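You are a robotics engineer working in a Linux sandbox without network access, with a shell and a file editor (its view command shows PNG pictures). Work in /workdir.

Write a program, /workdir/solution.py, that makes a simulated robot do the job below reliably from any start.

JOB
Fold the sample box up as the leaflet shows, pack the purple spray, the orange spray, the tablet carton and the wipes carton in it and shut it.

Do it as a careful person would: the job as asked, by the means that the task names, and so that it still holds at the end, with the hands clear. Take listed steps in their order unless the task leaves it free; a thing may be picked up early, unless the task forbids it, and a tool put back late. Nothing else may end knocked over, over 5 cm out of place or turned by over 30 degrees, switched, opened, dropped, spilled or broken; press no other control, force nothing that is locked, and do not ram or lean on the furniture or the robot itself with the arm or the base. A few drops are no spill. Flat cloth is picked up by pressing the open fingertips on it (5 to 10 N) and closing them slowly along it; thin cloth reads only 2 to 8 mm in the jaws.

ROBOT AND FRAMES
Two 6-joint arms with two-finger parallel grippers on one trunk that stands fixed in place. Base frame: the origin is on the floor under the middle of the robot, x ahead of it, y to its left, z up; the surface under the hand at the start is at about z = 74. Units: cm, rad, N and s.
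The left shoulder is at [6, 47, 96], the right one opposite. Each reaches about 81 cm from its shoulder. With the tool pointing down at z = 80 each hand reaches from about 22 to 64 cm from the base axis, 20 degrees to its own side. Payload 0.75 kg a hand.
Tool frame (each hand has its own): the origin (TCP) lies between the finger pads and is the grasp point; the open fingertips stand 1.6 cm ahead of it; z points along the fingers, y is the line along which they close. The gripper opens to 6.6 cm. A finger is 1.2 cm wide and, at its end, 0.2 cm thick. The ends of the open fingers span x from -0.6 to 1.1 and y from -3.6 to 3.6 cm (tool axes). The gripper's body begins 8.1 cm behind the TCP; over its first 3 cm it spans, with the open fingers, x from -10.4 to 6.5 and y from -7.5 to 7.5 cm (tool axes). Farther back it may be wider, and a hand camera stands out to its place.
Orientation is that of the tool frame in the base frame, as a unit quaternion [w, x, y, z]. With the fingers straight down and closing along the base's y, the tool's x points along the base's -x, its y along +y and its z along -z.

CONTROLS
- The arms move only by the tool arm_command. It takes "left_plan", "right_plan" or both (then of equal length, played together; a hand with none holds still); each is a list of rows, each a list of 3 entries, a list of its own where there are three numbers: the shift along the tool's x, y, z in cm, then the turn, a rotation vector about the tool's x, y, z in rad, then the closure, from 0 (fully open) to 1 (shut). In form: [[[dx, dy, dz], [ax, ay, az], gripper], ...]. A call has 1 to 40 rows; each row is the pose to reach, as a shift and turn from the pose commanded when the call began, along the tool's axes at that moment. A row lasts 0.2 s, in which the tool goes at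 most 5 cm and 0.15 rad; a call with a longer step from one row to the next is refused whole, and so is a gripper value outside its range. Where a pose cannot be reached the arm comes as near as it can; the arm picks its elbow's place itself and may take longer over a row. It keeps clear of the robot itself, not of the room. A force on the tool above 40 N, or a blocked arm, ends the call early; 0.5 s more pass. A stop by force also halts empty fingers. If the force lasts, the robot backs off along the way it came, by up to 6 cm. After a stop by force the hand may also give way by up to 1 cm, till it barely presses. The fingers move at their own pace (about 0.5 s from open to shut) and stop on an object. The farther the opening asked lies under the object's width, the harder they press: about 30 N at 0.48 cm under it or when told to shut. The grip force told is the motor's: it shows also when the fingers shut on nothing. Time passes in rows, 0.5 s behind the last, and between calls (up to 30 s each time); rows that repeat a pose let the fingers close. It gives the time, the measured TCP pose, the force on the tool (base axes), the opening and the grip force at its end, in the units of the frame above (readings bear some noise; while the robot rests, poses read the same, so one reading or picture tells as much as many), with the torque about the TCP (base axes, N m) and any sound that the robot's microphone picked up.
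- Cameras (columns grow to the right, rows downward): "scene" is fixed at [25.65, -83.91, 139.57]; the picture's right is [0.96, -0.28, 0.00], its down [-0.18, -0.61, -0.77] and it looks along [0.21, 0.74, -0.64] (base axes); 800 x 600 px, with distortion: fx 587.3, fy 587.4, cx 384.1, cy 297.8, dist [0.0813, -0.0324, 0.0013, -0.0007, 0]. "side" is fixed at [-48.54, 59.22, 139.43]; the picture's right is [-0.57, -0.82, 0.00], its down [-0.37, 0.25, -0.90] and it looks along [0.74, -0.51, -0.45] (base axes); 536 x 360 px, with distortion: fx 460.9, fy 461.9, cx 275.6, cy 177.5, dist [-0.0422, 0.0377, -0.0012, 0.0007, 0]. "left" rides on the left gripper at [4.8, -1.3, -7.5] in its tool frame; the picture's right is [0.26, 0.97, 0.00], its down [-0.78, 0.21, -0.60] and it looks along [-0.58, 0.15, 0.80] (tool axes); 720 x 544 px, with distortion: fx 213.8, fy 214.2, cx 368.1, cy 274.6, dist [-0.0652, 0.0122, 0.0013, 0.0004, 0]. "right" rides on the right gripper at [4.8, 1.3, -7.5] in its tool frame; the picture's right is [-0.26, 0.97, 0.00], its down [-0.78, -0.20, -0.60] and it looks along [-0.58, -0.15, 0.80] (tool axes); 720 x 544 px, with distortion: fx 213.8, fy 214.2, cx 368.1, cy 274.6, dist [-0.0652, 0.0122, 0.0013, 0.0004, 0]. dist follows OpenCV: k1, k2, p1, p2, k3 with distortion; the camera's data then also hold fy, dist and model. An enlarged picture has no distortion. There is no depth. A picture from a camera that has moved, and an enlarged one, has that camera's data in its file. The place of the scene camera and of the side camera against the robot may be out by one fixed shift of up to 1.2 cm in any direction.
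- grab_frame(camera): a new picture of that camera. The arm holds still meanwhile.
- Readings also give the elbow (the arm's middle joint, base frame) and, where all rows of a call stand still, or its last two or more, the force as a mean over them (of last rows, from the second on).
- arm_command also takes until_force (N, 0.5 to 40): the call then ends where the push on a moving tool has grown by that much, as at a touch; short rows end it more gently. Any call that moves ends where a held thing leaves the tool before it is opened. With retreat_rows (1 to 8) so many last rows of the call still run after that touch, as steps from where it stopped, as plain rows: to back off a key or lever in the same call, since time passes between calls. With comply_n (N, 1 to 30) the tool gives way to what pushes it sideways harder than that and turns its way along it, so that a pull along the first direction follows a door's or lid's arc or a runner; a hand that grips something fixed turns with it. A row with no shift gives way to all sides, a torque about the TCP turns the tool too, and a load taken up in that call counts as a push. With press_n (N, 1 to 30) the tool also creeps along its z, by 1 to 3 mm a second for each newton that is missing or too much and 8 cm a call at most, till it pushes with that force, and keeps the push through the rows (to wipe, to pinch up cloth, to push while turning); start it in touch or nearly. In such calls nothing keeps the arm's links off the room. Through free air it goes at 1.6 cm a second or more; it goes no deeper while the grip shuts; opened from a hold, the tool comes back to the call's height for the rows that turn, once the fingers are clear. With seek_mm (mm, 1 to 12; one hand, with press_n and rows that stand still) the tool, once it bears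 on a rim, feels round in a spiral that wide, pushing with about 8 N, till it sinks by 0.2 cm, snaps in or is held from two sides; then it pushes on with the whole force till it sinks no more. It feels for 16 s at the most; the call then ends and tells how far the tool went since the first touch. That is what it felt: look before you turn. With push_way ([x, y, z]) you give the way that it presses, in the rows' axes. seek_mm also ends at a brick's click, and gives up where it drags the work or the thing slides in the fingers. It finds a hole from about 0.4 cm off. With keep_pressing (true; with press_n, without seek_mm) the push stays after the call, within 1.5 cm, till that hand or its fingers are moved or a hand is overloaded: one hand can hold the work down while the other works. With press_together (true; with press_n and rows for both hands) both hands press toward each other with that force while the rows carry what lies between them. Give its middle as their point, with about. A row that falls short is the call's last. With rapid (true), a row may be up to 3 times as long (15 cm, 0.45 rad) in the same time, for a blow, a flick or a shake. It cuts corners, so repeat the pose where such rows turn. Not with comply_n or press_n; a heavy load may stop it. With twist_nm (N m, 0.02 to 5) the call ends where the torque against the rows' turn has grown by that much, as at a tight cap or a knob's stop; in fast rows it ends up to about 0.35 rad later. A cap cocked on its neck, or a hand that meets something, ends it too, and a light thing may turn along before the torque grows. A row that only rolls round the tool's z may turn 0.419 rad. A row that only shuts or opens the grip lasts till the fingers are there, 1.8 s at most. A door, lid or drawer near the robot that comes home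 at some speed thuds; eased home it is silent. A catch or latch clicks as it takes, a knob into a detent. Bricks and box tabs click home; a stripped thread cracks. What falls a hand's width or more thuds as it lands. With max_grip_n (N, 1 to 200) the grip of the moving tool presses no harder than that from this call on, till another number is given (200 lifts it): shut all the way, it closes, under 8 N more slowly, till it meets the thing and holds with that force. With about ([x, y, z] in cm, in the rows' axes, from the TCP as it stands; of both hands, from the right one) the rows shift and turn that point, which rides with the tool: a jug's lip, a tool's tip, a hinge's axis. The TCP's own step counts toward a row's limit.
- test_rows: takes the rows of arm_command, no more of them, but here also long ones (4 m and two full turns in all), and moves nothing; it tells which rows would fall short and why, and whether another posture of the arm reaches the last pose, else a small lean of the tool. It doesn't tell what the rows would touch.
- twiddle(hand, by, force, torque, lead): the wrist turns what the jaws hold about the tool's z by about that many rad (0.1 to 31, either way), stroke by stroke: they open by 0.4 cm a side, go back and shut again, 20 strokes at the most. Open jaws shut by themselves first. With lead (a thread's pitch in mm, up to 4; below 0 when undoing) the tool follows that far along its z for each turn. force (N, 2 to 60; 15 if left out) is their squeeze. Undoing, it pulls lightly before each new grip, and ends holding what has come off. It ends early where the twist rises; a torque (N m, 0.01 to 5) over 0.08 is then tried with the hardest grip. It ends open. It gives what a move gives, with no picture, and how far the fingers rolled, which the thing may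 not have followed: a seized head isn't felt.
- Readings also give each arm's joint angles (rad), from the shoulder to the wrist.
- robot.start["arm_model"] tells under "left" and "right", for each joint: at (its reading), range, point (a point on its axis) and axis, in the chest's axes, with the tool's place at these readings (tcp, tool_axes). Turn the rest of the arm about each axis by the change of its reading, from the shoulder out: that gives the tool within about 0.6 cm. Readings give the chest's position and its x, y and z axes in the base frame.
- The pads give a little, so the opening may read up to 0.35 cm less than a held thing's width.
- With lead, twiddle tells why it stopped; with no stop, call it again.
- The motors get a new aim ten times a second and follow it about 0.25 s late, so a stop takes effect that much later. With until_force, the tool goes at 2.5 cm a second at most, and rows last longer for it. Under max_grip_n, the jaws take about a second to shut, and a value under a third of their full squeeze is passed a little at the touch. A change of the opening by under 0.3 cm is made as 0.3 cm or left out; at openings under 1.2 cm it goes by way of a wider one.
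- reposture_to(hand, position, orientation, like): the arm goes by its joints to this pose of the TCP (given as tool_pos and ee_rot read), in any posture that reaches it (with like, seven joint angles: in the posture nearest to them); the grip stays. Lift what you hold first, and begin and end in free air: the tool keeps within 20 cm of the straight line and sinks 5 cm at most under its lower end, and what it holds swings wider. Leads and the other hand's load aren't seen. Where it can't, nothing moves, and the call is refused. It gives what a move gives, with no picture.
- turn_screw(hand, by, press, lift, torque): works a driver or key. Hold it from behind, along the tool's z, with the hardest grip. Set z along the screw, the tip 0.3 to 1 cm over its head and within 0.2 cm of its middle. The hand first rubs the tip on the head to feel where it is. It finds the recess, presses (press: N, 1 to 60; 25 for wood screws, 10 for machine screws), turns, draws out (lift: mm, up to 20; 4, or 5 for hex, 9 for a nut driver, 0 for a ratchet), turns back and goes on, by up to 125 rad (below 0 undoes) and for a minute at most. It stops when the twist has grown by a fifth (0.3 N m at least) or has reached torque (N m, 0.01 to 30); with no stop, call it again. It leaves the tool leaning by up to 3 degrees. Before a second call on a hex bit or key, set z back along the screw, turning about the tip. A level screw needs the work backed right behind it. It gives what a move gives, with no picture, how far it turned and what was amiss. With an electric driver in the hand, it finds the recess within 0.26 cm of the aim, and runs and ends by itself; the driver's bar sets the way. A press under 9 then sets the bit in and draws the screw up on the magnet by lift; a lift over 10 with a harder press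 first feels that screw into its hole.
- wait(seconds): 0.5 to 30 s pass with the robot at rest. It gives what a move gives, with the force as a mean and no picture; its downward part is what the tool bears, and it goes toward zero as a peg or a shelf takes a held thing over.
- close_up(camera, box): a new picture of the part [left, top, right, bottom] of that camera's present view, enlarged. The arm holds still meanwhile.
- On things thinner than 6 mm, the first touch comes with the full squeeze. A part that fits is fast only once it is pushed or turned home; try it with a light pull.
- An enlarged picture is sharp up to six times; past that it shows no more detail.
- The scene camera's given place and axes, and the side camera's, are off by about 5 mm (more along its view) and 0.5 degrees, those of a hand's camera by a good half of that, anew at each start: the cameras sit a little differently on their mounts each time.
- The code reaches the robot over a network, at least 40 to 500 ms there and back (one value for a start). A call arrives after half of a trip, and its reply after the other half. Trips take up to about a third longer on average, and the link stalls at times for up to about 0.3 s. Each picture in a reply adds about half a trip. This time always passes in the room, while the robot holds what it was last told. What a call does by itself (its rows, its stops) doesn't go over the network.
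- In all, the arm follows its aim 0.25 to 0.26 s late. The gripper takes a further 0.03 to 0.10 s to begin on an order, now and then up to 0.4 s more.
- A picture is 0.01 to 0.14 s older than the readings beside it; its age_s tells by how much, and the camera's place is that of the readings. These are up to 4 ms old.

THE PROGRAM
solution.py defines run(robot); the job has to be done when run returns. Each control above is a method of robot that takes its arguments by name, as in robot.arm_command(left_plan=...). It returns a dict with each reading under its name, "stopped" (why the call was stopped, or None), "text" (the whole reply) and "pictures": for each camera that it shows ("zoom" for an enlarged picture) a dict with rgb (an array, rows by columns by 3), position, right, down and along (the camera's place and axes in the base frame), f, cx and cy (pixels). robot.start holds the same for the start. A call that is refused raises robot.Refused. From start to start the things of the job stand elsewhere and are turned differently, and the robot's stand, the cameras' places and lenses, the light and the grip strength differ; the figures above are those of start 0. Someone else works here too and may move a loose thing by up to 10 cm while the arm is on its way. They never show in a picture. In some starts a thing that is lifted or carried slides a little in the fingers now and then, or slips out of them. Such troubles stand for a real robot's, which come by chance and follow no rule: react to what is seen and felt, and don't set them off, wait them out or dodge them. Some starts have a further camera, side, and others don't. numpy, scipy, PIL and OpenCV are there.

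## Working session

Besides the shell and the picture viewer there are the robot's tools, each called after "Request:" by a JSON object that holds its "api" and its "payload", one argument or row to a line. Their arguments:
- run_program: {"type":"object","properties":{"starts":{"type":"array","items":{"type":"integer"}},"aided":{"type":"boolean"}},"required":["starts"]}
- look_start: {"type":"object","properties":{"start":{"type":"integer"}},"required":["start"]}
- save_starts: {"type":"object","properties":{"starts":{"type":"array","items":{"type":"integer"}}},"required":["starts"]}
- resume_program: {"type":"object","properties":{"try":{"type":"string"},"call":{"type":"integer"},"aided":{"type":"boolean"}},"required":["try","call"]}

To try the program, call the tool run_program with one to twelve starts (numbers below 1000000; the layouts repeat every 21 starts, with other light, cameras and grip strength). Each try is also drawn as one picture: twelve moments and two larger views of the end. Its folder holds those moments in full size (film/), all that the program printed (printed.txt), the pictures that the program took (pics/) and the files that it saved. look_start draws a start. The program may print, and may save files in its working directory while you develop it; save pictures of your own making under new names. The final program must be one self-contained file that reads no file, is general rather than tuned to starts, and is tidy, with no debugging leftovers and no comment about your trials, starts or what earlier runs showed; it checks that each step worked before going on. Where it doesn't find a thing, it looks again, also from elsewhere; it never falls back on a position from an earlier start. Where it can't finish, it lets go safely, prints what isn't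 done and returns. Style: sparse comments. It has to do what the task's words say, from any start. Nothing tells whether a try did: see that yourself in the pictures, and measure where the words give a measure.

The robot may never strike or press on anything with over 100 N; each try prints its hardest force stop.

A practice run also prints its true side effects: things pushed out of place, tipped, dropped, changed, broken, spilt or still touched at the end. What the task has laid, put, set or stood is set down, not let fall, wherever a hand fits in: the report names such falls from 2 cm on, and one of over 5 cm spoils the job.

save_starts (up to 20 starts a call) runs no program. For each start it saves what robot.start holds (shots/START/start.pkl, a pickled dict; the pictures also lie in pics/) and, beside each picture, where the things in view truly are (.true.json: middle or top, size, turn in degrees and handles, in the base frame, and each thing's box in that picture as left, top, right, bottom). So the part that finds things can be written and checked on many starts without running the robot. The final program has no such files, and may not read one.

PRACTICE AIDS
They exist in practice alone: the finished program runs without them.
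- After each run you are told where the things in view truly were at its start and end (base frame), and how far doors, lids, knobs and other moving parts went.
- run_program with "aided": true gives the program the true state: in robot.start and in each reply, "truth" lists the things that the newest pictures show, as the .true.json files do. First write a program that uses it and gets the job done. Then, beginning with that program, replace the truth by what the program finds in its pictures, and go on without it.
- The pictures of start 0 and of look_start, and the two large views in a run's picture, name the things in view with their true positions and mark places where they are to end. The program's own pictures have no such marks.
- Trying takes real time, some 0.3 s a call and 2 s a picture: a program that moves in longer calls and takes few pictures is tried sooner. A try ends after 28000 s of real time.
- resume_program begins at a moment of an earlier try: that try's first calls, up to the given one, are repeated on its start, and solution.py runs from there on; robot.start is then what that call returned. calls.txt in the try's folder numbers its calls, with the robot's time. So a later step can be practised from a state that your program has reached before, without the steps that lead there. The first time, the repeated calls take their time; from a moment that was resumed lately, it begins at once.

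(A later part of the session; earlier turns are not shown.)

```bash
cd /workdir && cat src/a_math.py src/b_arm.py
```

```text
import functools
import itertools
from collections import namedtuple

import cv2
import numpy as np
from scipy.optimize import least_squares
from scipy.spatial import ConvexHull, cKDTree
from scipy.spatial.transform import Rotation

HANDS = ('left', 'right')
TABLE = 74.0
OPEN = 6.6
EX, EY, UP = np.eye(3)


class Trouble(Exception):
    """A step cannot be done as planned."""


class Stopped(Trouble):
    """A move did not run to its end."""


def unit(v):
    v = np.asarray(v, float)
    return v / np.linalg.norm(v)


def turn(vector):
    return cv2.Rodrigues(np.asarray(vector, float))[0]


def about(axis, degrees):
    return turn(np.asarray(axis, float) * np.radians(degrees))


def rotvec(R):
    return Rotation.from_matrix(R).as_rotvec()


def frame(z, y):
    z = unit(z)
    y = unit(y - z * (y @ z))
    return np.column_stack([np.cross(y, z), y, z])


def sind(a):
    return np.sin(np.radians(a))


def cosd(a):
    return np.cos(np.radians(a))


def wrap(degrees, period=360):
    return (degrees + period / 2) % period - period / 2


# ---------------------------------------------------------------- arms

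Pose = namedtuple('Pose', 'p R w push', defaults=(OPEN, (0, 0, 0)))
PRESSED = 7.5
TIP_Z, TIP_X, TIP_HALF, TIP_THICK, FACE_LEAN = 1.6, 0.25, 0.58, 0.2, 0.1


def tip_pose(point, R, w, side=0, push=(0, 0, 0)):
    """Pose that puts the lowest corner of a fingertip (side -1 or 1; 0: between them) at point."""
    x = TIP_X - TIP_HALF * np.clip(R[2, 0] / 0.05, -1, 1)
    return Pose(point - R @ [x, side * (w / 2 + TIP_THICK), TIP_Z], R, w, push)


def blend(a, b, f):
    return Pose(a.p + (b.p - a.p) * f, a.R @ turn(rotvec(a.R.T @ b.R) * f), a.w + (b.w - a.w) * f,
                np.add(a.push, np.subtract(b.push, a.push) * f))


def angle_between(a, b):
    return np.arccos(np.clip((np.vdot(a.R, b.R) - 1) / 2, -1, 1))


def between(start, way, step, swing):
    """The poses of way with as many put between that no step is longer than step and swing."""
    rows = []
    for goal in way:
        n = max(np.linalg.norm(goal.p - start.p) / step, angle_between(start, goal) / swing,
                np.linalg.norm(np.subtract(goal.push, start.push)) / 5, abs(goal.w - start.w) / 1.5, 1)
        n = int(np.ceil(n - 1e-6))
        rows += [blend(start, goal, (i + 1) / n) for i in range(n)]
        start = goal
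    return rows


class Arm:
    """Kinematics of one arm, its calibration, and what its soft joints have to be told."""
    UPPER, CRANK, FORE, HAND = np.hypot(30, 6), np.arctan2(6, 30), 30.0, 20.0
    LOW = np.array([-3.054, -1.815, 0.035, -3.054, -1.832, -3.054])
    HIGH = np.array([3.054, 1.221, 3.106, 3.054, 2.199, 3.054])
    PLAY = np.array([3.5, 22, 10.5, 3.8, 6.3, 5.0]) / 1000
    STIFF = np.array([200, 200, 420, 100, 150, 20])
    FELT = np.array([0.3, 2.8, 2.1])

    def __init__(self, hand):
        self.hand = hand
        self.side = 1 if hand == 'left' else -1
        self.base = np.array([6.0, 47.0 * self.side, 96.0])
        self.sign = np.array([-self.side, 1, 1, -self.side, 1, -self.side])
        self.calibrate(np.zeros(12))
        self.q = self.goal = self.want = self.told = None
        self.trail = []
        self.lag = np.zeros(6)

    def calibrate(self, errors):
        """errors: joint offsets (rad), shift (cm) and tilt (rad) of the arm's foot."""
        self.offsets, self.shift, self.tilt = errors[:6], errors[6:9], turn(errors[9:12])

    def chain(self, q):
        a = q * self.sign
        R1 = turn(UP * a[0])
        elbow = self.base + R1 @ [np.sin(a[1] + self.CRANK), 0, np.cos(a[1] + self.CRANK)] * self.UPPER
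        R3 = R1 @ turn(EY * (a[1] + a[2]))
        wrist = elbow + R3[:, 2] * self.FORE
        R4 = R3 @ turn(UP * a[3])
        R = R4 @ turn(EY * a[4]) @ turn(UP * a[5])
        axes = np.array([UP, R1[:, 1], R1[:, 1], R3[:, 2], R4[:, 1], R[:, 2]]) * self.sign[:, None]
        return wrist + R[:, 2] * self.HAND, R, axes, np.array([self.base, self.base, elbow, wrist, wrist, wrist])

    def place(self, q):
        """Where the tool truly is at these joint readings."""
        p, R = self.chain(q + self.offsets)[:2]
        return self.base + self.shift + self.tilt @ (p - self.base), self.tilt @ R

    def solve(self, p, R):
        """Joint readings that truly put the tool there (nan out of reach); takes stacks of poses."""
        R = self.tilt.T @ R
        x, y, z = np.moveaxis((p - self.shift - self.base) @ self.tilt - R[..., 2] * self.HAND, -1, 0)
        c = (x * x + y * y + z * z - self.UPPER ** 2 - self.FORE ** 2) / (2 * self.UPPER * self.FORE)
        bend, waist = np.arccos(np.where(np.abs(c) <= 1, c, np.nan)), np.arctan2(y, x)
        rise = np.arctan2(np.hypot(x, y), z) - np.arctan2(self.FORE * np.sin(bend), self.UPPER + self.FORE * c)
        cw, sw, cf, sf = np.cos(waist), np.sin(waist), np.cos(rise + bend), np.sin(rise + bend)
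        forearm = np.stack([cw * cf, sw * cf, -sf, -sw, cw, 0 * cw, cw * sf, sw * sf, cf], -1)
        M = forearm.reshape(x.shape + (3, 3)) @ R
        q = [waist, rise - self.CRANK, bend + self.CRANK, np.arctan2(M[..., 1, 2], M[..., 0, 2]),
             np.arccos(np.clip(M[..., 2, 2], -1, 1)), np.arctan2(M[..., 2, 1], -M[..., 2, 0])]
        return np.stack(q, -1) * self.sign - self.offsets

    def slack(self, q):
        """How far (rad) the joints are from their stops and from a straight wrist."""
        room = np.minimum(np.minimum(q - self.LOW, self.HIGH - q).min(-1), q[..., 4] - 0.3)
        return np.nan_to_num(room, nan=-1.0)

    def sag(self, q):
        _, R, axes, _ = self.chain(q)
        hand = axes @ np.cross(UP, R[:, 2])
        upper, fore = np.sin(q[1] + self.CRANK), np.sin(q[1] + q[2])
        return np.array([0, 21 * upper + 12.5 * fore, 5.5 * fore, 8 * hand[3], 5 * hand[4], 0]) / 1000

    def reading(self, q, ways, push):
        """The force that would be read, friction and all, while the joints move those ways; takes stacks."""
        waist, shoulder, elbow = np.moveaxis(100 * self.FELT * (self.sign * ways)[..., :3], -1, 0)
        heading, a, b = q[..., 0] * self.sign[0], q[..., 1] + self.CRANK, q[..., 1] + q[..., 2]
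        r, z = self.UPPER * np.sin(a) + self.FORE * np.sin(b), self.UPPER * np.cos(a) + self.FORE * np.cos(b)
        size = self.FORE * self.UPPER * np.sin(a - b)
        out, round_ = (elbow * r - shoulder * self.FORE * np.sin(b)) / size, waist / r
        force = [out * np.cos(heading) - round_ * np.sin(heading), out * np.sin(heading) + round_ * np.cos(heading),
                 (elbow * z - shoulder * self.FORE * np.cos(b)) / size]
        return np.linalg.norm(np.stack(force, -1) + push, axis=-1)

    def aim(self, pose):
        """The pose to command next, allowing for sag, friction and the push that is wanted."""
        q = self.solve(pose.p, pose.R)
        if self.slack(q) < 0:
            raise Trouble(f'the {self.hand} arm cannot reach {np.round(pose.p)}')
        p, R, axes, points = self.chain(q)
        give = np.cross(axes, p + R[:, 2] * TIP_Z - points) @ pose.push / 100 / self.STIFF
        sag, play = self.sag(q), self.PLAY.copy()
        play[1] = 0.009 + 0.6 * max(sag[1], 0.012)
        moving = np.abs(q - self.goal) > 0.001
        if np.linalg.norm(pose.push) > PRESSED:
            # friction fades in a joint that stands still against something
            self.lag = np.clip((q - self.goal) / 0.002, -1, 1)
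            moving[:] = True
        else:
            self.lag[moving] = np.sign(q - self.goal)[moving]
        self.goal[moving] = q[moving]
        self.want = pose
        return Pose(*self.chain(self.goal + give - sag + play * self.lag)[:2], pose.w)


class Body:
    """Both arms and the calls that move them."""

    def __init__(self, robot):
        self.robot = robot
        self.arm = {h: Arm(h) for h in HANDS}
        self.clicks = 0
        self.read(robot.start)

    def read(self, reply):
        self.reply = reply
        self.clicks += sum(line.count('click') for line in reply['text'].splitlines() if line.startswith('heard'))
        for h, arm in self.arm.items():
            arm.q = np.delete(reply[h + '_joint angles'], 2)

    def opening(self, hand):
        return self.reply[hand + '_opening']

    def squeeze(self, hand):
        return self.reply[hand + '_finger_force']

    def pose(self, hand):
        return Pose(*self.arm[hand].place(self.arm[hand].q), self.opening(hand))

    def rezero(self, hand):
        """Command an absolute pose at the arm's present place, since rows count from the last command."""
        arm = self.arm[hand]
        q = np.clip(arm.q - arm.sag(arm.q), arm.LOW + 0.005, arm.HIGH - 0.005)
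        p, R = arm.chain(q)[:2]
        try:
            self.read(self.robot.reposture_to(
                hand=hand, position=p.tolist(), like=np.insert(q, 2, 0).tolist(),
                orientation=np.roll(Rotation.from_matrix(R).as_quat(), 1).tolist()))
        except self.robot.Refused:
            pass
        w = arm.want.w if arm.want else self.opening(hand)
        arm.told, arm.goal, arm.want = Pose(p, R, w), arm.q.copy(), self.pose(hand)._replace(w=w)
        arm.lag = np.clip((q + arm.sag(q) - arm.q) / arm.PLAY, -1, 1)

    def move(self, ways, step=2.0, swing=0.08, **options):
        """Take each hand through its list of poses."""
        for h in ways:
            if self.arm[h].told is None:
                self.rezero(h)
        rows = {h: between(self.arm[h].want, way + way[-1:] * int(np.linalg.norm(way[-1].push) > PRESSED), step, swing)
                for h, way in ways.items()}
        count = max(map(len, rows.values()))
        try:
            aims = [{h: self.arm[h].told for h in ways}]
            for i in range(count):
                last, aim = aims[-1], {h: self.arm[h].aim(rows[h][min(i, len(rows[h]) - 1)]) for h in ways}
                n = max(int(max(np.linalg.norm(aim[h].p - last[h].p) / 4.9, angle_between(aim[h], last[h]) / 0.147))
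                        for h in ways) + 1
                aims += [{h: blend(last[h], aim[h], (k + 1) / n) for h in ways} for k in range(n)]
            for h in ways:
                self.arm[h].trail += rows[h]
            while len(aims) > 1:
                n = next((i for i, aim in enumerate(aims[1:41]) if max(angle_between(aim[h], aims[0][h]) for h in ways) > 2.6), 40)
                self.send({h: [aim[h] for aim in aims[1:n + 1]] for h in ways}, options)
                aims = aims[n:]
        except Trouble:
            for h in ways:
                self.arm[h].told = None
            raise

    def send(self, aims, options):
        plans = {}
        for h, rows in aims.items():
            told = self.arm[h].told
            plans[h + '_plan'] = [[((a.p - told.p) @ told.R).tolist(), rotvec(told.R.T @ a.R).tolist(),
                                   float(np.clip(1 - a.w / OPEN, 0, 1))] for a in rows]
        try:
            verdict = self.robot.test_rows(**plans)
            if any('fall short' in key for key in verdict):
                raise Stopped('a move would fall short: ' + verdict['text'])
            self.read(self.robot.arm_command(**plans, **options))
        except self.robot.Refused as why:
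            raise Stopped(f'a move was refused: {why}')
        if self.reply['stopped']:
            raise Stopped(f"{self.reply['stopped'].split(' (the readings')[0].split(';')[0]}, of {len(next(iter(aims.values())))} rows")
        for h, rows in aims.items():
            self.arm[h].told = rows[-1]
```

Request:
{"api": "resume_program", "payload": {
  "try": "082_start9",
  "call": 990,
  "aided": true
}}

```text
start 9: the program crashed; ended at 1243 s after 52 calls; force stops 0; side effects: sample box lid is still touched; picture: runs/083_start9/film.png
truly, at the start (base frame, cm): sample box middle [38.3, -8.9, 74.1], turned 176.0 degrees; purple spray middle [27.6, 26.2, 76.1], turned -92.0 degrees; sample box inside top [38.3, -9.1, 74.3], turned 176.0 degrees; orange spray middle [27.4, 19.8, 76.1], turned -92.0 degrees; tablet carton middle [50.3, 14.1, 75.1], turned 4.0 degrees; wipes carton middle [51.7, 25.2, 75.0], turned 37.0 degrees; bottle rest middle [27.4, 23.0, 74.6], turned -92.0 degrees; sample box right side middle [26.3, -8.1, 74.1], turned to 0.0 degrees (shut 90.0, open 0.0); sample box right front ear middle [27.0, 2.6, 74.1], turned to -0.0 degrees (shut 90.0, open 0.0); sample box inner wall middle [39.4, 7.0, 74.1], turned to 0.0 degrees (shut 90.0, open 0.0); sample box right back ear middle [25.6, -18.6, 74.1], turned to 0.0 degrees (shut 90.0, open 0.0); sample box front wall middle [39.0, 1.6, 74.1], turned to -0.0 degrees (shut 90.0, open 0.0); sample box wall top middle [39.2, 4.4, 74.1], turned to -0.0 degrees (shut 90.0, open 0.0); sample box back wall middle [37.6, -19.5, 74.1], turned to -0.0 degrees (shut 90.0, open 0.0); sample box left side middle [50.3, -9.7, 74.1], turned to 0.0 degrees (shut 90.0, open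 0.0); sample box right lid wing middle [25.9, -29.1, 74.1], turned to 0.0 degrees (shut 90.0, open 0.0)
truly, at the end (base frame, cm): sample box middle [33.1, -0.3, 74.1], turned -179.0 degrees; purple spray middle [27.6, 26.2, 76.1], turned -92.0 degrees; orange spray middle [27.4, 19.8, 76.1], turned -92.0 degrees; tablet carton middle [50.3, 14.1, 75.1], turned 4.0 degrees; wipes carton middle [51.7, 25.2, 75.0], turned 37.0 degrees; sample box back wall middle [33.2, -9.8, 76.2], turned to 58.3 degrees (shut 90.0, open 0.0); sample box wall top middle [33.0, 7.5, 79.0], turned to 82.7 degrees (shut 90.0, open 0.0); sample box inner wall middle [33.0, 7.2, 76.7], turned to 96.4 degrees (shut 90.0, open 0.0); sample box front wall middle [33.0, 7.9, 76.6], turned to 89.4 degrees (shut 90.0, open 0.0); sample box lid middle [33.2, -10.2, 85.9], turned to 37.5 degrees (shut 90.0, open 0.0); sample box left back ear middle [40.1, -8.0, 76.5], turned to 92.0 degrees (shut 90.0, open 0.0); sample box right back ear middle [26.2, -8.1, 76.5], turned to 92.6 degrees (shut 90.0, open 0.0); sample box right front ear middle [26.3, 7.4, 76.5], turned to 89.6 degrees (shut 90.0, open 0.0); sample box left side middle [42.7, -0.2, 76.6], turned to 90.5 degrees (shut 90.0, open 0.0); sample box right side middle [23.5, -0.4, 76.6], turned to 90.1 degrees (shut 90.0, open 0.0); sample box left lid wing middle [42.3, -8.3, 86.0], turned to 92.5 degrees (shut 90.0, open 0.0)
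truly, parts that move: sample box right side turns from 90 (shut) to 0 (open) degrees: 0 at the start, 0 to 90.1 on the way, 90.1 at the end; sample box right front ear turns from 90 (shut) to 0 (open) degrees: -0 at the start, -0 to 90 on the way, 89.6 at the end; sample box inner wall turns from 90 (shut) to 0 (open) degrees: 0 at the start, 0 to 99 on the way, 96.4 at the end; sample box right back ear turns from 90 (shut) to 0 (open) degrees: 0 at the start, 0 to 92.7 on the way, 92.6 at the end; sample box front wall turns from 90 (shut) to 0 (open) degrees: -0 at the start, -0 to 90.5 on the way, 89.4 at the end; sample box wall top turns from 90 (shut) to 0 (open) degrees: -0 at the start, -0 to 82.7 on the way, 82.7 at the end; sample box back wall turns from 90 (shut) to 0 (open) degrees: -0 at the start, -0.3 to 90.6 on the way, 58.3 at the end; sample box left side turns from 90 (shut) to 0 (open) degrees: 0 at the start, 0 to 90.6 on the way, 90.5 at the end
  before 0 -45 0 -46 F [ 11. -12.  -6.] off [-0.13  0.04 -0.1 ] clicks 0 | (33.1,-3.8,0) back=26 lid=-1 flap=59 wing+=92 wing-=88
  rim F [ 5. -4. 14.] off [ 0.3  -0.05  0.  ] clicks 0 | (33.2,-3.9,0) back=26 lid=-1 flap=59 wing+=92 wing-=88
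  ajar F [ 3. -2. 15.] off [ 0.25  0.   -0.05] clicks 0 | (33.1,-3.8,0) back=91 lid=60 flap=59 wing+=92 wing-=88
  free F [10. -9. -7.] off [-0.12 -0.   -0.07] clicks 0 | (33.1,-3.6,0) back=91 lid=60 flap=59 wing+=92 wing-=88
  caught F [ 2. -1.  5.] off [-0.12  0.25 -0.54] clicks 0 | (33.1,-3.6,0) back=91 lid=64 flap=64 wing+=92 wing-=88
Traceback (most recent call last):
  File "solution.py", line 1298, in run
    f.push_lid()
    ~~~~~~~~~~^^
  File "solution.py", line 1244, in push_lid
    see('tucked')
    ~~~^^^^^^^^^^
  File "solution.py", line 1228, in see
    assert np.linalg.norm(self.plan.box.origin - origin) < 2.5, brief(self.plan.box)
           ^^^^^^^^^^^^^^^^^^^^^^^^^^^^^^^^^^^^^^^^^^^^^^^^^^^
AssertionError: (33.1,-0.3,1) front=89 rim=83 inner=96 back=58 lid=38 flap=64 side+=90 side-=90 fore ear+=90 fore ear-=90 rear ear+=92 rear ear-=93 wing+=92 wing-=88
```

```bash
cd /workdir && cat src/c_box.py src/f_plan.py
```

```text
# ---------------------------------------------------------------- the box and the hand as shapes

CARD = 0.3
Panel = namedtuple('Panel', 'parent hinge out outline')


def box_panels():
    """The blank, laid flat: +y is the front, -y the lid; '+' names the side at +x."""
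    def whole(half):
        return half + [(-x, y) for x, y in half[::-1]]

    spec = {
        'floor': (None, (0, 0), (0, 0), whole([(9.65, -8.15), (9.65, 8.15)])),
        'front': ('floor', (0, 8.15), (0, 1), whole([(9.7, 8.15), (9.7, 12.95)])),
        'rim': ('front', (0, 12.95), (0, 1), whole([(9.35, 12.95), (9.3, 13.64)])),
        'inner': ('rim', (0, 13.64), (0, 1), whole([(9.3, 13.64), (9.0, 18.2), (6.9, 18.2), (6.8, 18.48),
                                                    (3.8, 18.48), (3.67, 18.2)])),
        'back': ('floor', (0, -8.15), (0, -1), whole([(9.7, -8.15), (9.7, -12.98)])),
        'lid': ('back', (0, -12.98), (0, -1), whole([(9.18, -12.98), (9.18, -28.3)])),
        'flap': ('lid', (0, -28.3), (0, -1), whole([(8.65, -28.3), (7.5, -32.25)])),
    }
    paired = {
        'side': ('floor', (9.65, 0), (1, 0), [(9.65, -7.83), (14.42, -7.83), (14.42, 7.83), (9.65, 7.83)]),
        'fore ear': ('side', (12, 7.83), (0, 1), [(9.9, 7.83), (14.2, 7.83), (14.2, 11.7), (13.2, 13.72), (9.9, 13.72)]),
        'rear ear': ('side', (12, -7.83), (0, -1),
                     [(9.9, -7.83), (14.2, -7.83), (14.2, -11.45), (13.2, -13.4), (9.9, -13.4)]),
        'wing': ('lid', (9.18, -22), (1, 0), [(9.18, -13.0), (11.5, -15.3), (13.1, -18), (13.1, -26.1), (9.18, -27.6)]),
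    }
    for name, (parent, hinge, out, outline) in paired.items():
        for mark, m in (('+', (1, 1)), ('-', (-1, 1))):
            spec[name + mark] = (parent + mark * (parent == 'side'), np.multiply(hinge, m), np.multiply(out, m),
                                 np.multiply(outline, m))
    panels = {}
    for name, (parent, hinge, out, outline) in spec.items():
        outline = np.array(outline, float)
        if cv2.contourArea(outline.astype('f4'), True) < 0:
            outline = outline[::-1]
        panels[name] = Panel(parent, np.array([*hinge, CARD / 2]), np.array([*out, 0.0]),
                             np.column_stack([outline, np.full(len(outline), CARD / 2)]))
    return panels


def panel_points(panel):
    corners = panel.outline
    points = [np.linspace(a, b, int(np.linalg.norm(b - a) / 0.5) + 1, endpoint=False)
              for a, b in zip(corners, np.roll(corners, -1, 0))]
    low, high = corners.min(0), corners.max(0)
    inside = [(x, y, CARD / 2) for x in np.arange(low[0] + 1, high[0], 1.2) for y in np.arange(low[1] + 1, high[1], 1.2)
              if cv2.pointPolygonTest(corners[:, :2].astype('f4'), (x, y), False) > 0]
    return np.vstack(points + [np.reshape(inside, (-1, 3))])


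PANELS = box_panels()
PANEL_POINTS = {name: panel_points(panel) for name, panel in PANELS.items()}
CREASES = [name for name in PANELS if name != 'floor']


@functools.lru_cache(256)
def panel_frames(angles):
    """For each panel (R, t) from the flat blank into the box's frame."""
    frames = {'floor': (np.eye(3), np.zeros(3))}
    for name, angle in zip(CREASES, angles):
        panel = PANELS[name]
        R, t = frames[panel.parent]
        fold = about(np.cross(panel.out, UP), angle)
        frames[name] = (R @ fold, R @ (panel.hinge - fold @ panel.hinge) + t)
    return frames


class Box:
    """Where the box stands and how far each crease is folded (degrees)."""

    def __init__(self, x, y, yaw, angles=None):
        self.x, self.y, self.yaw = x, y, yaw
        self.angles = dict(angles or dict.fromkeys(CREASES, 0.0))

    @property
    def origin(self):
        return np.array([self.x, self.y, TABLE])

    @property
    def R(self):
        return about(UP, self.yaw)

    def world(self, points):
        return np.asarray(points) @ self.R.T + self.origin

    def local(self, points):
        return (np.asarray(points) - self.origin) @ self.R

    def poses(self, poses):
        R = self.R
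        return [Pose(R @ a.p + self.origin, R @ a.R, a.w, R @ a.push) for a in poses]

    def local_pose(self, pose):
        return Pose(self.local(pose.p), self.R.T @ pose.R, pose.w, np.dot(pose.push, self.R))

    def folded(self, change):
        return Box(self.x, self.y, self.yaw, {**self.angles, **change})

    def frames(self):
        return panel_frames(tuple(self.angles[name] for name in CREASES))

    def at(self, name, flat):
        R, t = self.frames[name]
        return np.asarray(flat) @ R.T + t

    def points(self, names=PANELS):
        return np.vstack([self.at(name, PANEL_POINTS[name]) for name in names])

    def top(self):
        return self.points()[:, 2].max()


def block(xs, ys, zs):
    return np.array(list(itertools.product(xs, ys, zs)), float)


FINGER = np.vstack([block((TIP_X - TIP_HALF, TIP_X + TIP_HALF), (0, TIP_THICK), (TIP_Z,)),
                    block((-2.6, 2.4), (0.55, 2.45), (-3.8,)), block((-2.95, 2.85), (0.7, 2.7), (-5.3,)),
                    block((-2.0, 2.0), (0.9, 2.8), (-7.8,))])
HOUSING = [block((-1.9, 1.9), (-7.6, 7.6), (-7.7, -10.3)), block((-3.4, 3.4), (-7.6, 7.6), (-9.8, -10.3)),
           block((1.8, 6.5), (-2.7, 2.7), (-7.3, -9.9)), block((-4.2, 3.2), (-3.6, 3.6), (-9.0, -23.0)),
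           np.vstack([block((-10.2,), (-2.4, 2.4), (-9.8,)), block((-11.4,), (-2.4, 2.4), (-12.2,)),
                      block((-7.4, -4.0), (-2.4, 2.4), (-14.2,)), block((-4.0,), (-2.4, 2.4), (-11.5,))])]
FINGER_FACES = ConvexHull(FINGER).equations
HOUSING_FACES = [ConvexHull(part).equations for part in HOUSING]
HOUSING_POINTS = np.vstack(HOUSING)
HOUSING_CLOUD = np.unique([(a + b) / 2 for part in HOUSING for a in part for b in part], axis=0)


def finger_corners(w):
    one = FINGER + [0, w / 2, 0]
    return np.vstack([one, one * [1, -1, 1]])


def finger_gap(pose, points):
    """About how far the nearest of the points is from the fingers (below 0: inside)."""
    local = (points - pose.p) @ pose.R
    local[:, 1] = np.abs(local[:, 1]) - pose.w / 2
    return (local @ FINGER_FACES[:, :3].T + FINGER_FACES[:, 3]).max(1).min(initial=99)


def housing_gap(pose, points):
    local = (points - pose.p) @ pose.R
    local = local[(local[:, 2] < -2) & (np.abs(local[:, :2]) < 16).all(1)]
    return min((local @ faces[:, :3].T + faces[:, 3]).max(1).min(initial=99) for faces in HOUSING_FACES)


def hands_gap(a, b):
    """About how far two hands are from each other."""
    gaps = []
    for one, other in ((a, b), (b, a)):
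        points = np.vstack([finger_corners(one.w), HOUSING_CLOUD]) @ one.R.T + one.p
        gaps += [housing_gap(other, points), finger_gap(other, points)]
    return min(gaps)


# ---------------------------------------------------------------- choosing and reaching a way to work

Option = namedtuple('Option', 'cost poses folds touches pin args team held', defaults=([], None, None, None, None))
Choice = namedtuple('Choice', 'hand option hold place')
PLATFORM_X, PLATFORM_TOP = 18.5, 88.5
WORK_X, WORK_Y = 58.0, -44.0
LEANS = (0, 12, -12, 24, -24, 34, -34, 42, -42)
DOWN = frame(-UP, EY)


def other(hand):
    return HANDS[hand == 'left']


def attitudes(leans):
    """(lean, orientation) of a hand that points down, leaning and spun every way."""
    return [(lean, about([cosd(heading), sind(heading), 0], lean) @ about(UP, spin) @ DOWN) for lean in leans
            for heading in range(0, 360 if lean else 1, 45) for spin in range(0, 360, 45)]


def hand_corners(pose):
    return np.vstack([finger_corners(pose.w), HOUSING_POINTS]) @ pose.R.T + pose.p


def shifted(pose, by):
    return pose._replace(p=pose.p + by, push=(0, 0, 0))


def lifted(pose, height):
    """The pose raised till no part of the hand is lower than height."""
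    return shifted(pose, UP * max(0.0, height - hand_corners(pose)[:, 2].min()))


def standing(point, R, w=0.0):
    """The pose whose fingertips just stand on point."""
    pose = Pose(point - R @ [TIP_X, 0, TIP_Z], R, w)
    return shifted(pose, UP * (point[2] - (finger_corners(w) @ R[2]).min() - pose.p[2]))


class Planner:
    """Picks the hands, their leans and, if need be, a better place for the box; takes the hands there."""

    def __init__(self, body):
        self.body = body
        self.box = self.home = self.table_edge = None
        self.things, self.platform = np.zeros((0, 3)), PLATFORM_X
        self.caution, self.failed, self.barred, self.nudge = 0.0, [], [], dict.fromkeys(HANDS, 0.0)

    def clear_height(self):
        return max(self.box.top, 4.0) + 2.5

    def hover(self, pose):
        return lifted(pose, self.clear_height())

    def clears_box(self, option):
        others = [n for n in PANELS if n not in option.touches]
        steps = list(zip(option.poses, option.folds))
        for pose, folds in (steps[0], steps[-1]):
            steps += [(blend(pose, self.hover(pose), f), folds) for f in (0.25, 0.5, 0.75)]
        for pose, folds in steps:
            box = self.box.folded(folds)
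            raised = box.points(others)
            if ((HOUSING_POINTS @ pose.R[2]).min() + pose.p[2] < 1.3 or housing_gap(pose, box.points()) < 0.8
                    or finger_gap(pose, raised[raised[:, 2] > 0.5]) < 0.3):
                return False
        return True

    def in_room(self, points):
        """Whether the points stay over the near part of the table or over ground that the blank has covered."""
        X, Y, height = self.home.local(points).T
        x, y = points[:, 0] - 0.4 * height, points[:, 1] + 1.3 * height
        return (((x < WORK_X) & (y > WORK_Y)) | ((X - 0.4 * height < 15.5) & (Y + 1.3 * height > -33.5) & (y > WORK_Y - 4))).all()

    def clears_room(self, poses):
        for pose in poses:
            corners = hand_corners(pose)
            if not self.in_room(corners):
                return False
            if len(self.things) and min(housing_gap(pose, self.things), finger_gap(pose, self.things)) < 0.5:
                return False
        return True

    def peak(self, hand, poses):
        """The greatest force that will be read on the way through the poses."""
        arm = self.body.arm[hand]
        q = arm.solve(np.array([a.p for a in poses]), np.array([a.R for a in poses]))
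        return arm.reading(q[1:], np.clip(np.diff(q, axis=0) / 0.002, -1, 1), np.array([a.push for a in poses[1:]])).max()

    def strain(self, hand, poses, origins, turns):
        """For each place of the box, how near the arm comes to its stops and to a stop by force (inf: beyond)."""
        arm = self.body.arm[hand]
        p, push = [np.array([getattr(a, part) for a in poses], float) @ turns.transpose(0, 2, 1) for part in ('p', 'push')]
        q = arm.solve(p + origins[:, None], turns[:, None] @ np.array([a.R for a in poses]))
        slack, steps = arm.slack(q).min(1), np.diff(q, axis=1)
        cost, fit = np.full(len(q), np.inf), (slack > 0.06) & (np.abs(steps) < 2.0).all((1, 2))
        if fit.any():
            q, push, ways = q[fit], push[fit], np.clip(steps[fit] / 0.015, -1, 1)
            lesser = np.minimum(np.abs(push[:, :-1]), np.abs(push[:, 1:])) * np.sign(push[:, 1:])
            peak = np.hstack([arm.reading(q[:, :-1], ways, lesser), arm.reading(q[:, 1:], ways, push[:, 1:]),
                              arm.reading(q[:, [0, -1]], np.array([0, 1, -1, 0, 0.5, 0]), 0)]).max(1)
            cost[fit] = ((np.maximum(0.25 - slack[fit], 0) * 6) ** 2 + (np.maximum(peak + self.caution - 28, 0) / 4) ** 3
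                         + np.where(peak < 40, 0, np.inf))
        return cost

    def places(self):
        """Places for the box on ground that it has covered or toward the robot; it can be turned by a raised wall."""
        box, found = self.box, []
        outline = box.points()
        outline = np.vstack([outline[ConvexHull(outline[:, :2]).vertices], outline[::12]])
        yaws = [yaw for yaw in range(-36, 37, 12) if self.raised_walls() and 5 < abs(yaw - box.yaw) < 42]
        for x, y, yaw in itertools.product(np.arange(-14, 13, 2), np.arange(-12, 13, 3), [box.yaw] + yaws):
            there = Box(box.x + x, box.y + y, yaw, box.angles)
            points = there.world(outline)
            if any(np.linalg.norm(there.origin - a.origin) + abs(yaw - a.yaw) / 4 < 3.5 for a in self.barred):
                continue
            if ((x or y or yaw != box.yaw) and there.x > self.table_edge + 5 and points[:, 0].min() > 12
                    and points[:, 1].max() < max(self.home.y + 20, 12) and self.in_room(points)
                    and (not len(self.things) or cKDTree(self.things[:, :2]).query(points[:, :2])[0].min() > 1.5)):
                found.append(there)
        return found

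    def raised_walls(self):
        return [mark for mark in '+-' if self.box.angles['side' + mark] > 66]

    def ranked(self, hand, options, places, toll):
        """(cost for each place of the box, option, its poses from hover to hover) of those in reach, the cheapest first."""
        origins, turns = np.array([box.origin for box in places]), np.array([box.R for box in places])
        found = []
        for option in options:
            poses = [self.hover(option.poses[0]), *option.poses, self.hover(option.poses[-1])]
            cost = option.cost + toll + self.strain(hand, poses, origins, turns)
            cost += 3 * sum(hand == who and np.trace(R.T @ poses[0].R) > 2.97 for who, R in self.failed)
            if option.pin is not None:
                cost[turns[:, 0] @ option.pin + origins[:, 0] < self.table_edge + 1] = np.inf
            if np.isfinite(cost.min()):
                corners = np.vstack([hand_corners(pose) for pose in poses])
                low = corners[corners[:, 2] < PLATFORM_TOP - TABLE]
                cost[(low @ turns[:, 0].T).min(0, initial=99) + origins[:, 0] < self.platform] = np.inf
            if np.isfinite(cost.min()):
                found.append((cost, option, poses))
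        return sorted(found, key=lambda entry: entry[0].min())

    def choose(self, options, hands=HANDS, holds=None, may_shift=True):
        """The best way to do one of the options, with the other hand at one of the holds if any are given."""
        verdicts = {}
        cost, choice = self.search(options, hands, holds, [self.box], verdicts)
        if cost > 2.5 and may_shift:
            choice = self.search(options, hands, holds, self.places(), verdicts, cost)[1] or choice
        if not choice:
            raise Trouble('no hand can get there')
        return choice

    def search(self, options, hands, holds, places, verdicts, best=np.inf):
        toll = np.array([0 if box is self.box else 2 + 0.1 * np.linalg.norm(box.origin - self.box.origin)
                         + 0.02 * abs(box.yaw - self.box.yaw) for box in places])
        pairs = []
        for hand in hands if places else ():
            work = self.ranked(hand, options, places, toll)
            rest = self.ranked(other(hand), holds, places, 0) if holds is not None and work else [(0 * toll, None, [])]
            costs = np.array([b[0] for b in rest]).reshape(-1, len(places))
            pairs += [(least, hand, a, b) for a in work for b, least in zip(rest, (a[0] + costs).min(1)) if least < best]

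        def usable(option):
            if id(option) not in verdicts:
                verdicts[id(option)] = option is None or self.clears_box(option)
            return verdicts[id(option)]

        choice, patience = None, 4000
        for least, hand, (cost, option, poses), (more, hold, held) in sorted(pairs, key=lambda pair: pair[0]):
            if least >= best or not patience:
                break
            if hold and hold.team != option.team or not (usable(option) and usable(hold)):
                continue
            patience -= 1
            if hold and any(hands_gap(a, b) < 2.0 for b in held[:2] for a in poses[:option.held][::-1]):
                continue
            cost = cost + more
            for k in np.argsort(cost)[:30]:
                if cost[k] < best and self.clears_room(places[k].poses(poses + held)):
                    best, choice = cost[k], Choice(hand, option, hold, places[k])
        return best, choice

    def go(self, hand, poses, step=2.0, **options):
        """Move through poses that are given in the box's frame."""
        self.body.move({hand: [a._replace(p=a.p + UP * self.nudge[hand]) for a in self.box.poses(poses)]}, step, **options)

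    def route(self, hand, goal):
        """A way to a pose in free air, by the joints and over the box."""
        arm = self.body.arm[hand]
        height = TABLE + (self.clear_height() if self.box else 15.0) - 0.3
        start = lifted(self.body.pose(hand), height)
        a, b = arm.solve(start.p, start.R), arm.solve(goal.p, goal.R)
        if min(arm.slack(a), arm.slack(b)) < 0:
            raise Trouble(f'the {hand} arm cannot get over the box')
        steps = np.linspace(0, 1, int(np.abs(b - a).max() / 0.24) + 2)[1:-1]
        return [start] + [lifted(Pose(*arm.place(a + (b - a) * f), start.w + (goal.w - start.w) * f), height)
                          for f in steps] + [goal]

    def travel(self, hand, goal):
        self.body.rezero(hand)
        self.body.arm[hand].trail, self.nudge[hand] = [], 0.0
        self.body.move({hand: self.route(hand, goal)}, step=3.8, swing=0.125)
        self.body.arm[hand].trail = []

    def park(self, hand):
        goal = Pose(np.array([27.0, 36.0 * self.body.arm[hand].side, 98.0]), DOWN)
        if np.linalg.norm(self.body.pose(hand).p - goal.p) > 3:
            self.travel(hand, goal)

    def come_over(self, hand, pose):
        """Bring the hand over a pose that is given in the box's frame; the other one makes way if need be."""
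        goal = self.box.poses([self.hover(pose)])[0]
        there = self.body.pose(other(hand))
        if min(hands_gap(a, there) for a in self.route(hand, goal)) < 2.0:
            self.park(other(hand))
        self.travel(hand, goal)
```

```bash
cd /workdir && sed -n 1,330p src/g_fold.py
```

```text
# ---------------------------------------------------------------- folding

PIN_FORCE, HOLD_FORCE, MOST_TILT = 22.0, 18.0, 46.0
YIELD, SET = 15.0, 0.62
FRONT_CHAIN = ['front', 'rim', 'inner']
LID_NAMES = ['back', 'lid', 'flap', 'wing+', 'wing-', 'rear ear+', 'rear ear-'] #DEBUG
LOCKED = {'front': 90.0, 'rim': 79.0, 'inner': 100.0}


def rest_of(bent):
    """Where a crease comes to rest after it has been bent that far."""
    return SET * max(bent - YIELD, 0)


class Section:
    """A cut across a chain of parallel creases: s runs outward from the first one, h up from the table."""

    def __init__(self, chain, along, lean, side):
        self.chain, self.along, self.lean, self.side = chain, along, lean, side
        panel = PANELS[chain[0]]
        self.out = panel.out
        self.axis = np.cross(self.out, UP)
        self.foot = panel.hinge * [1, 1, 0] + self.axis * along
        last = PANEL_POINTS[chain[-1]] - self.foot
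        self.lengths = np.diff([(PANELS[name].hinge - self.foot) @ self.out for name in chain]
                               + [(last[np.abs(last @ self.axis) < 0.8] @ self.out).max()])

    def faces(self, angles):
        """Points (panel, face, place along it, s and h) on the outer and the inner face of each panel."""
        a = np.cumsum([angles[name] for name in self.chain])
        ways, normals = np.column_stack([cosd(a), sind(a)]), np.column_stack([-sind(a), cosd(a)])
        spans = ways * self.lengths[:, None]
        middles = (np.cumsum(spans, 0) - spans + [0, CARD / 2])[:, None] + np.linspace(0, 1, 49)[:, None] * spans[:, None]
        return np.stack([middles + normals[:, None] * face for face in (-CARD / 2, CARD / 2)], 1)

    def place(self, tip, tilt, w, force=0.0, finger=-1):
        """The pose with the inner (-1) or the outer (1) fingertip at tip."""
        R = about(self.axis, tilt) @ about(self.out, self.lean) @ frame(-UP, self.out * self.side)
        return tip_pose(self.foot + self.out * tip[0] + UP * tip[1], R, w, finger * self.side, -UP * force)

    @staticmethod
    def reach(points, tip, tilt):
        """How far points are from the inner fingertip along the jaws and up the finger."""
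        s, h = (np.reshape(points, (-1, 2)) - tip).T
        return s * cosd(tilt) + h * sind(tilt), h * cosd(tilt) - s * sind(tilt)

    def width(self, points, tip, tilt):
        """The opening at which the outer finger touches."""
        across, up = self.reach(points, tip, tilt)
        return (across - TIP_THICK - FACE_LEAN * np.maximum(up, 0))[up > -0.05].max(initial=0)


class Stroke(Section):
    """One finger pins the panel beside a crease; the other takes the flap's edge and the hand rolls over the pin."""
    LEVEL = -3.6

    def __init__(self, box, chain, goal, along, lean=0, side=1):
        super().__init__(chain, along, lean, side)
        self.name, self.start = chain[0], box.angles[chain[0]]
        faces = self.faces(box.angles)
        self.flat, self.extra = self.start < 7, 0.0
        self.pin = np.array([max(faces[..., 0].max() + (0.5 if self.flat else 0.8) - OPEN - TIP_THICK, 0.45 - self.lengths[0]), CARD])
        self.course = self.plan_course(max(goal, self.start + 2.0))
        self.bent = self.course[-1][0]

    def plan_course(self, goal):
        """(fold, tilt, opening) such that the edge never has to slide up the finger."""
        depth = self.reach(self.faces({self.name: self.start})[0, 0, -1], self.pin, self.LEVEL)[1][0]
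        course, tilt = [], self.LEVEL
        for angle in np.linspace(self.start, goal, int((goal - self.start) / 4) + 2):
            faces = self.faces({self.name: angle})[0]
            span = faces[0, -1] - self.pin
            left = depth * np.interp(angle - self.start, (0, 50), (1, 0.85))
            sticking = np.degrees(np.arctan2(span[1], span[0]) - np.arcsin(min(left / np.hypot(*span), 1)))
            if sticking > (31 if self.flat else 40 + 9 * (angle > 105)):
                break
            tilt = min(max(tilt, sticking, angle - 85), MOST_TILT)
            across, up = self.reach(faces, self.pin, tilt)
            if course and (across + FACE_LEAN * up)[up > 0].min(initial=9) < 0.5:
                break
            course.append((angle, tilt, self.width(faces, self.pin, tilt)))
        return course

    def pose(self, tilt, w, force=0.0, inward=0.0):
        return self.place(self.pin, tilt, w)._replace(push=-UP * force - self.out * inward)

    def pressed(self, angle, tilt, w, tighter=0.0):
        """The push is least while the hand rolls far over, where the arm's friction adds most to it."""
        force = np.interp(angle, (70, 110), (PIN_FORCE - 1, 17)) + self.extra
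        pose = self.pose(tilt, w, force, np.interp(angle, (20, 90), (3, 1.5)))
        return pose._replace(w=w - tighter)

    def way_out(self, w):
        tilt = self.course[-1][1]
        if self.bent < 100:
            return [self.pose(tilt, min(w + more, OPEN), 12) for more in (0.3, 0.6, 0.9)]
        return [self.pose(tilt, max(w, 4.0), 10), self.pose(min(tilt, 26), OPEN, 6)]

    def option(self, cost, lean, side):
        self.lean, self.side = lean, side
        keys = [(self.start, self.LEVEL, OPEN), self.course[len(self.course) // 2], self.course[-1]]
        return Option(cost, [self.pressed(*key) for key in keys] + self.way_out(self.course[-1][2])[-1:],
                      [{self.name: a} for a in [key[0] for key in keys] + [max(rest_of(self.bent), self.start)]],
                      self.chain, self.foot + self.out * self.pin[0], (self.along, lean, side))


class Prise(Section):
    """The outer finger, leaning back like a ramp, slips under the front flap and lifts it."""
    TILT, DEPTH, RAMP = -40, 1.6, 54

    def __init__(self, along, lean, side):
        super().__init__(FRONT_CHAIN, along, lean, side)
        self.states = [{'front': a, 'rim': min(a / 2, 12), 'inner': min(a / 2, 12)} for a in np.linspace(7, 58, 13)]
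        tips = [np.array([11.2, 0.15]), np.array([9.3, 0.15])]
        for state in self.states:
            steep = max(sum(state.values()), self.RAMP)
            tips.append(self.faces(state)[-1, 0, -1] - self.DEPTH * np.array([cosd(steep), sind(steep)]) + [0.16, -0.13])
        self.poses = [self.place(tip, self.TILT, 5.0, finger=1) for tip in tips]
        self.states = [{}, {}] + self.states

    def option(self, cost, team):
        keys = [0, 1, 8, -1]
        return Option(cost, [self.poses[k] for k in keys], [self.states[k] for k in keys], FRONT_CHAIN, None, self, team=team)


class Roll(Section):
    """The inner finger takes the inner wall over; the outer one follows behind the front wall, at the gap."""
    # front fold, top fold, tilt, depth, gap, push
    KEYS = [(55, 25, -26, 1.6, -9, 6), (86, 34, -22, 1.5, -9, 6), (85, 64, -16, 1.3, 0.6, 12), (84, 95, -10, 1.2, 0.6, 13),
            (86, 122, -4, 1.2, 0.3, 14), (89, 150, 5, 1.2, 0, 8), (91, 180, 5, 1.2, 0, 0)]

    def __init__(self, box, along, lean, side):
        super().__init__(FRONT_CHAIN, along, lean, side)
        front, top = box.angles['front'], box.angles['rim'] + box.angles['inner']
        keys = [(front, top, -26, 1.5, -9, 0)] + [key for key in self.KEYS if key[0] + key[1] > front + top + 15]
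        self.poses, self.states = [], []
        for f in np.linspace(0, len(keys) - 1, 5 * len(keys) - 4):
            front, top, tilt, depth, gap, push = [np.interp(f, range(len(keys)), column) for column in zip(*keys)]
            state = {'front': front, 'rim': min(0.75 * top, 90), 'inner': max(0.25 * top, top - 90)}
            faces, steep = self.faces(state), max(front + top, 112 + tilt)
            tip = faces[-1, 0, -1] - depth * np.array([cosd(steep), sind(steep)]) - [TIP_THICK * (steep > 180), 0]
            pose = self.place(tip, tilt, np.clip(self.width(faces, tip, tilt) + gap, 0.3, OPEN))
            self.poses.append(pose._replace(push=push * (UP * cosd(steep) - self.out * sind(steep))))
            self.states.append(state)
        self.poses.insert(0, shifted(self.poses[0], self.out * 1.2))
        self.states.insert(0, self.states[0])

    def option(self, cost):
        keys = [0, *range(6, len(self.poses), 5)]
        return Option(cost, [self.poses[k] for k in keys], [self.states[k] for k in keys],
                      FRONT_CHAIN + ['fore ear+', 'fore ear-'], None, self)


def lid_state(total):
    back = np.interp(total, (50, 100), (50, 90)) if total > 50 else total
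    return {'back': back, 'lid': total - back}


class Lift:
    """The hand takes a wing, which pivots between the fingertips, and draws the back wall up by it."""

    def __init__(self, box, mark, side, top, tilt):
        self.args, wing, sign = (mark, side, top, tilt), 'wing' + mark, int(mark + '1')
        self.states, self.poses = [], []
        for f in np.linspace(0, 1, 19):
            state = {'back': box.angles['back'] * (1 - f) + top * f, 'lid': box.angles['lid'] * (1 - f) + 3 * f}
            point = box.folded(state).at(wing, [11.3 * sign, -19.8, CARD / 2])
            R = about(-EX, tilt * f - 10 * (1 - f)) @ frame(-UP, EX * side)
            outward = UP * sind(state['back']) - EY * cosd(state['back'])
            self.states.append(state)
            self.poses.append(Pose(point - R @ [TIP_X, 0, TIP_Z], R, 0.0, 2 * outward))

    def option(self, cost):
        keys = [0, 9, 18, 10]
        return Option(cost, [self.poses[k]._replace(w=2.5 * (k in (0, 10))) for k in keys], [self.states[k] for k in keys],
                      ['wing' + self.args[0]], None, self.args, team=self.args[2])


class Push(Section):
    """Shut fingers take the lid over from behind, then back the box while its flap is tucked in."""
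    AJAR = 150

    def __init__(self, box, lean, side, tilt):
        super().__init__(['back', 'lid'], 0, lean, side)
        self.tilt, self.lid = tilt, box.angles['lid']
        self.start = min(box.angles['back'] + self.lid - 9, self.AJAR - 20)
        self.first = shifted(self.pose(self.start), self.out * 3.0)

    def state(self, total):
        lid = max(lid_state(total)['lid'], self.lid)
        return {'back': total - lid, 'lid': lid}

    def pose(self, total, force=0.0):
        tilt = np.interp(total, (50, 110), (self.tilt, -32))
        steep, depth = max(total, 112 + tilt), np.interp(total, (40, 95), (3.8, 3.0))
        tip = self.faces(self.state(total))[1, 0, -1] - depth * np.array([cosd(steep), sind(steep)])
        return self.place(tip + [0.2 * sind(steep), 0], tilt, 0.0)._replace(
            push=force * (UP * cosd(total) - self.out * sind(total)))

    def sweep(self, start, end):
        return [self.pose(total, 2) for total in np.linspace(start, end, int((end - start) / 4) + 2)]

    def behind(self, s, h=3.6, force=0.0):
        return self.place((s, h), -32, 0.0)._replace(push=-self.out * force)

    def option(self, cost):
        keys = np.linspace(self.start, self.AJAR, 4).tolist()
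        return Option(cost, [self.first] + [self.pose(a) for a in keys] + [self.behind(0.2)],
                      [{}] + [self.state(a) for a in keys + [self.AJAR]], ['back', 'lid', 'flap'], None, self)


class Tuck(Section):
    """Shut fingers hold the box by its rim, steer the flap in behind the front wall and press the lid home."""

    def __init__(self, box, lean, side, tilt):
        super().__init__(['front'], 0, lean, side)
        self.box, self.tilt, rest = box, tilt, box.angles['flap']
        self.rim = self.place((-0.35, 5.15), tilt, 0.0, HOLD_FORCE, finger=1)
        self.ready = self.place((4.5, 12.0), tilt, 0.0)
        self.catch = [self.pose(Push.AJAR, rest, gap=2.0), self.pose(Push.AJAR, rest), self.pose(Push.AJAR + 3, rest + 4, 2)]
        self.keys = [(Push.AJAR + 3, rest + 4, 2), (156, max(90, rest + 4), 6), (158, 108, 9), (168.5, 108, 9)]

    def touch(self, name, y, total, flap, force=0.0, gap=0.0):
        there = self.box.folded({**lid_state(total), 'flap': flap})
        _, y, h = there.at(name, [0, y, -gap])
        return self.place((y - self.foot[1], h), self.tilt, 0.0)._replace(push=there.frames[name][0][:, 2] * force)

    def pose(self, total, flap, force=0.0, gap=0.0):
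        return self.touch('flap', -30.9, total, flap, force, gap)

    def on_lid(self, total, force=0.0, gap=0.0):
        return self.touch('lid', -26.6, total, 90, force, gap + 0.25)

    def option(self, cost):
        return Option(cost, [self.rim, self.ready, self.catch[0], self.pose(*self.keys[-1]), self.on_lid(180, 10)],
                      [{}] + [lid_state(Push.AJAR)] * 2 + [{**lid_state(total), 'flap': 108} for total in (168.5, 180)],
                      ['lid', 'flap', 'rim', 'front', 'inner'], None, self)


def ear_pose(box, ear, angle, R, gap=0.0):
    """The pose in which the shut fingers touch an ear from outside when it stands at that angle."""
    panel, there = PANELS[ear], box.folded({ear: angle})
    point = there.at(ear, [np.sign(panel.hinge[0]) * 12.55, panel.hinge[1] + panel.out[1] * 4.2, 0])
    outward = -there.frames[ear][0][:, 2]
    pose = standing(point, R)
    tip = finger_corners(0)[finger_corners(0)[:, 2] > 0] @ R.T + pose.p
    upper = finger_corners(0)[finger_corners(0)[:, 2] == FINGER[4, 2]] @ R.T + pose.p
    part = 1.5 / np.maximum(upper[:, 2] - tip[:, 2], 1.5)
    shape = np.vstack([tip, tip + (upper - tip) * part[:, None]])
    return shifted(pose, outward * (gap - ((shape - point) @ outward).min()))


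class Folder:
    def __init__(self, planner, eyes):
        self.plan, self.eyes, self.body = planner, eyes, planner.body
        self.chosen = (None, DOWN)

    def prepare(self, make_options, hands=HANDS, make_holds=lambda: None):
        """Choose how to work, move the box if that helps, come over the place and look once more."""
        for drags_left in (3, 2, 1, 0, 0, 0):
            choice = self.plan.choose(make_options(), hands, make_holds(), drags_left > 0)
            if choice.place is not self.plan.box:
                self.drag(choice.place)
                continue
            before, self.chosen = self.plan.box, (choice.hand, choice.option.poses[0].R)
            if choice.hold:
                self.plan.come_over(other(choice.hand), choice.hold.poses[0])
            else:
                self.plan.park(other(choice.hand))
            self.plan.come_over(choice.hand, choice.option.poses[0])
            if choice.hold:
                self.plan.come_over(other(choice.hand), choice.hold.poses[0])
            self.eyes.look(choice.hand)
            if np.linalg.norm(self.plan.box.origin - before.origin) < 1.0:
                return choice
        raise Trouble('the box does not stay where it is put')

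    def attempt(self, action, *args):
        """Do a step; if a move in it is stopped, get both hands clear and look again."""
        try:
            return action(*args)
        except Stopped as why:
            print(why)
            self.plan.platform += 1.5 * ("robot's body" in str(why))
            self.plan.caution = min(self.plan.caution + 0.7 * ('passed its limit' in str(why)), 4.0)
            self.plan.failed.append(self.chosen)
            for hand in HANDS:
                self.get_clear(hand)
            self.eyes.look(HANDS[1])

    def get_clear(self, hand):
        """Go back along the way that the hand has come, then up."""
        arm = self.body.arm[hand]
        trail = arm.trail
        for _ in range(4):
            self.body.rezero(hand)
            here = self.body.pose(hand)
            apart = [np.linalg.norm(a.p - here.p) + 10 * angle_between(a, here) for a in trail]
            trail = trail[:np.argmin(apart)] if trail else []
            back = [here] + [a._replace(w=max(a.w, here.w), push=np.multiply(a.push, 0.5)) for a in trail[::-2]]
            arm.trail = []
            try:
                return self.body.move({hand: back + [lifted(back[-1], TABLE + self.plan.clear_height())]})
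            except Stopped as why:
                print(why)

    def come_down(self, hand, pose, stop=0.8):
        self.body.arm[hand].trail = []
        self.plan.go(hand, [self.plan.hover(pose), shifted(pose, UP * (stop + 1.5)), shifted(pose, UP * stop)], 3.0)

    def holds(self, spots, folds=({},)):
        """Ways to press on the floor with shut fingers."""
        return [Option((lean / 40) ** 2 + 0.2 * rank, [standing(np.array([*spot, CARD]), R)._replace(push=-UP * HOLD_FORCE)]
                       * len(folds), folds, pin=np.array([*spot, 0.0]))
                for rank, spot in enumerate(spots) for lean, R in attitudes((0, 18, 32, 44))]

    def press(self, hand, pose, force, wide=None):
        """Feel for the card under a pose, then press on it; the hand may come down more widely open."""
        self.come_down(hand, wide or pose, 0.5 if wide else 0.8)
        self.plan.go(hand, [shifted(pose, UP * 0.3)] * 2 * bool(wide) + [shifted(pose, 0), pose._replace(push=-UP * 7)], step=0.5)
        miss = self.body.pose(hand).p[2] - self.body.arm[hand].want.p[2]
        if miss > 0.7:
            raise Stopped(f'the {hand} hand has come down on something')
        self.plan.nudge[hand] = np.clip(miss, -0.4, 0.4)
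        self.plan.go(hand, [pose._replace(push=-UP * force)], step=0.5)

    def hold_down(self, choice, force=HOLD_FORCE):
        self.press(other(choice.hand), choice.hold.poses[0], force)

    def let_up(self, hand):
```

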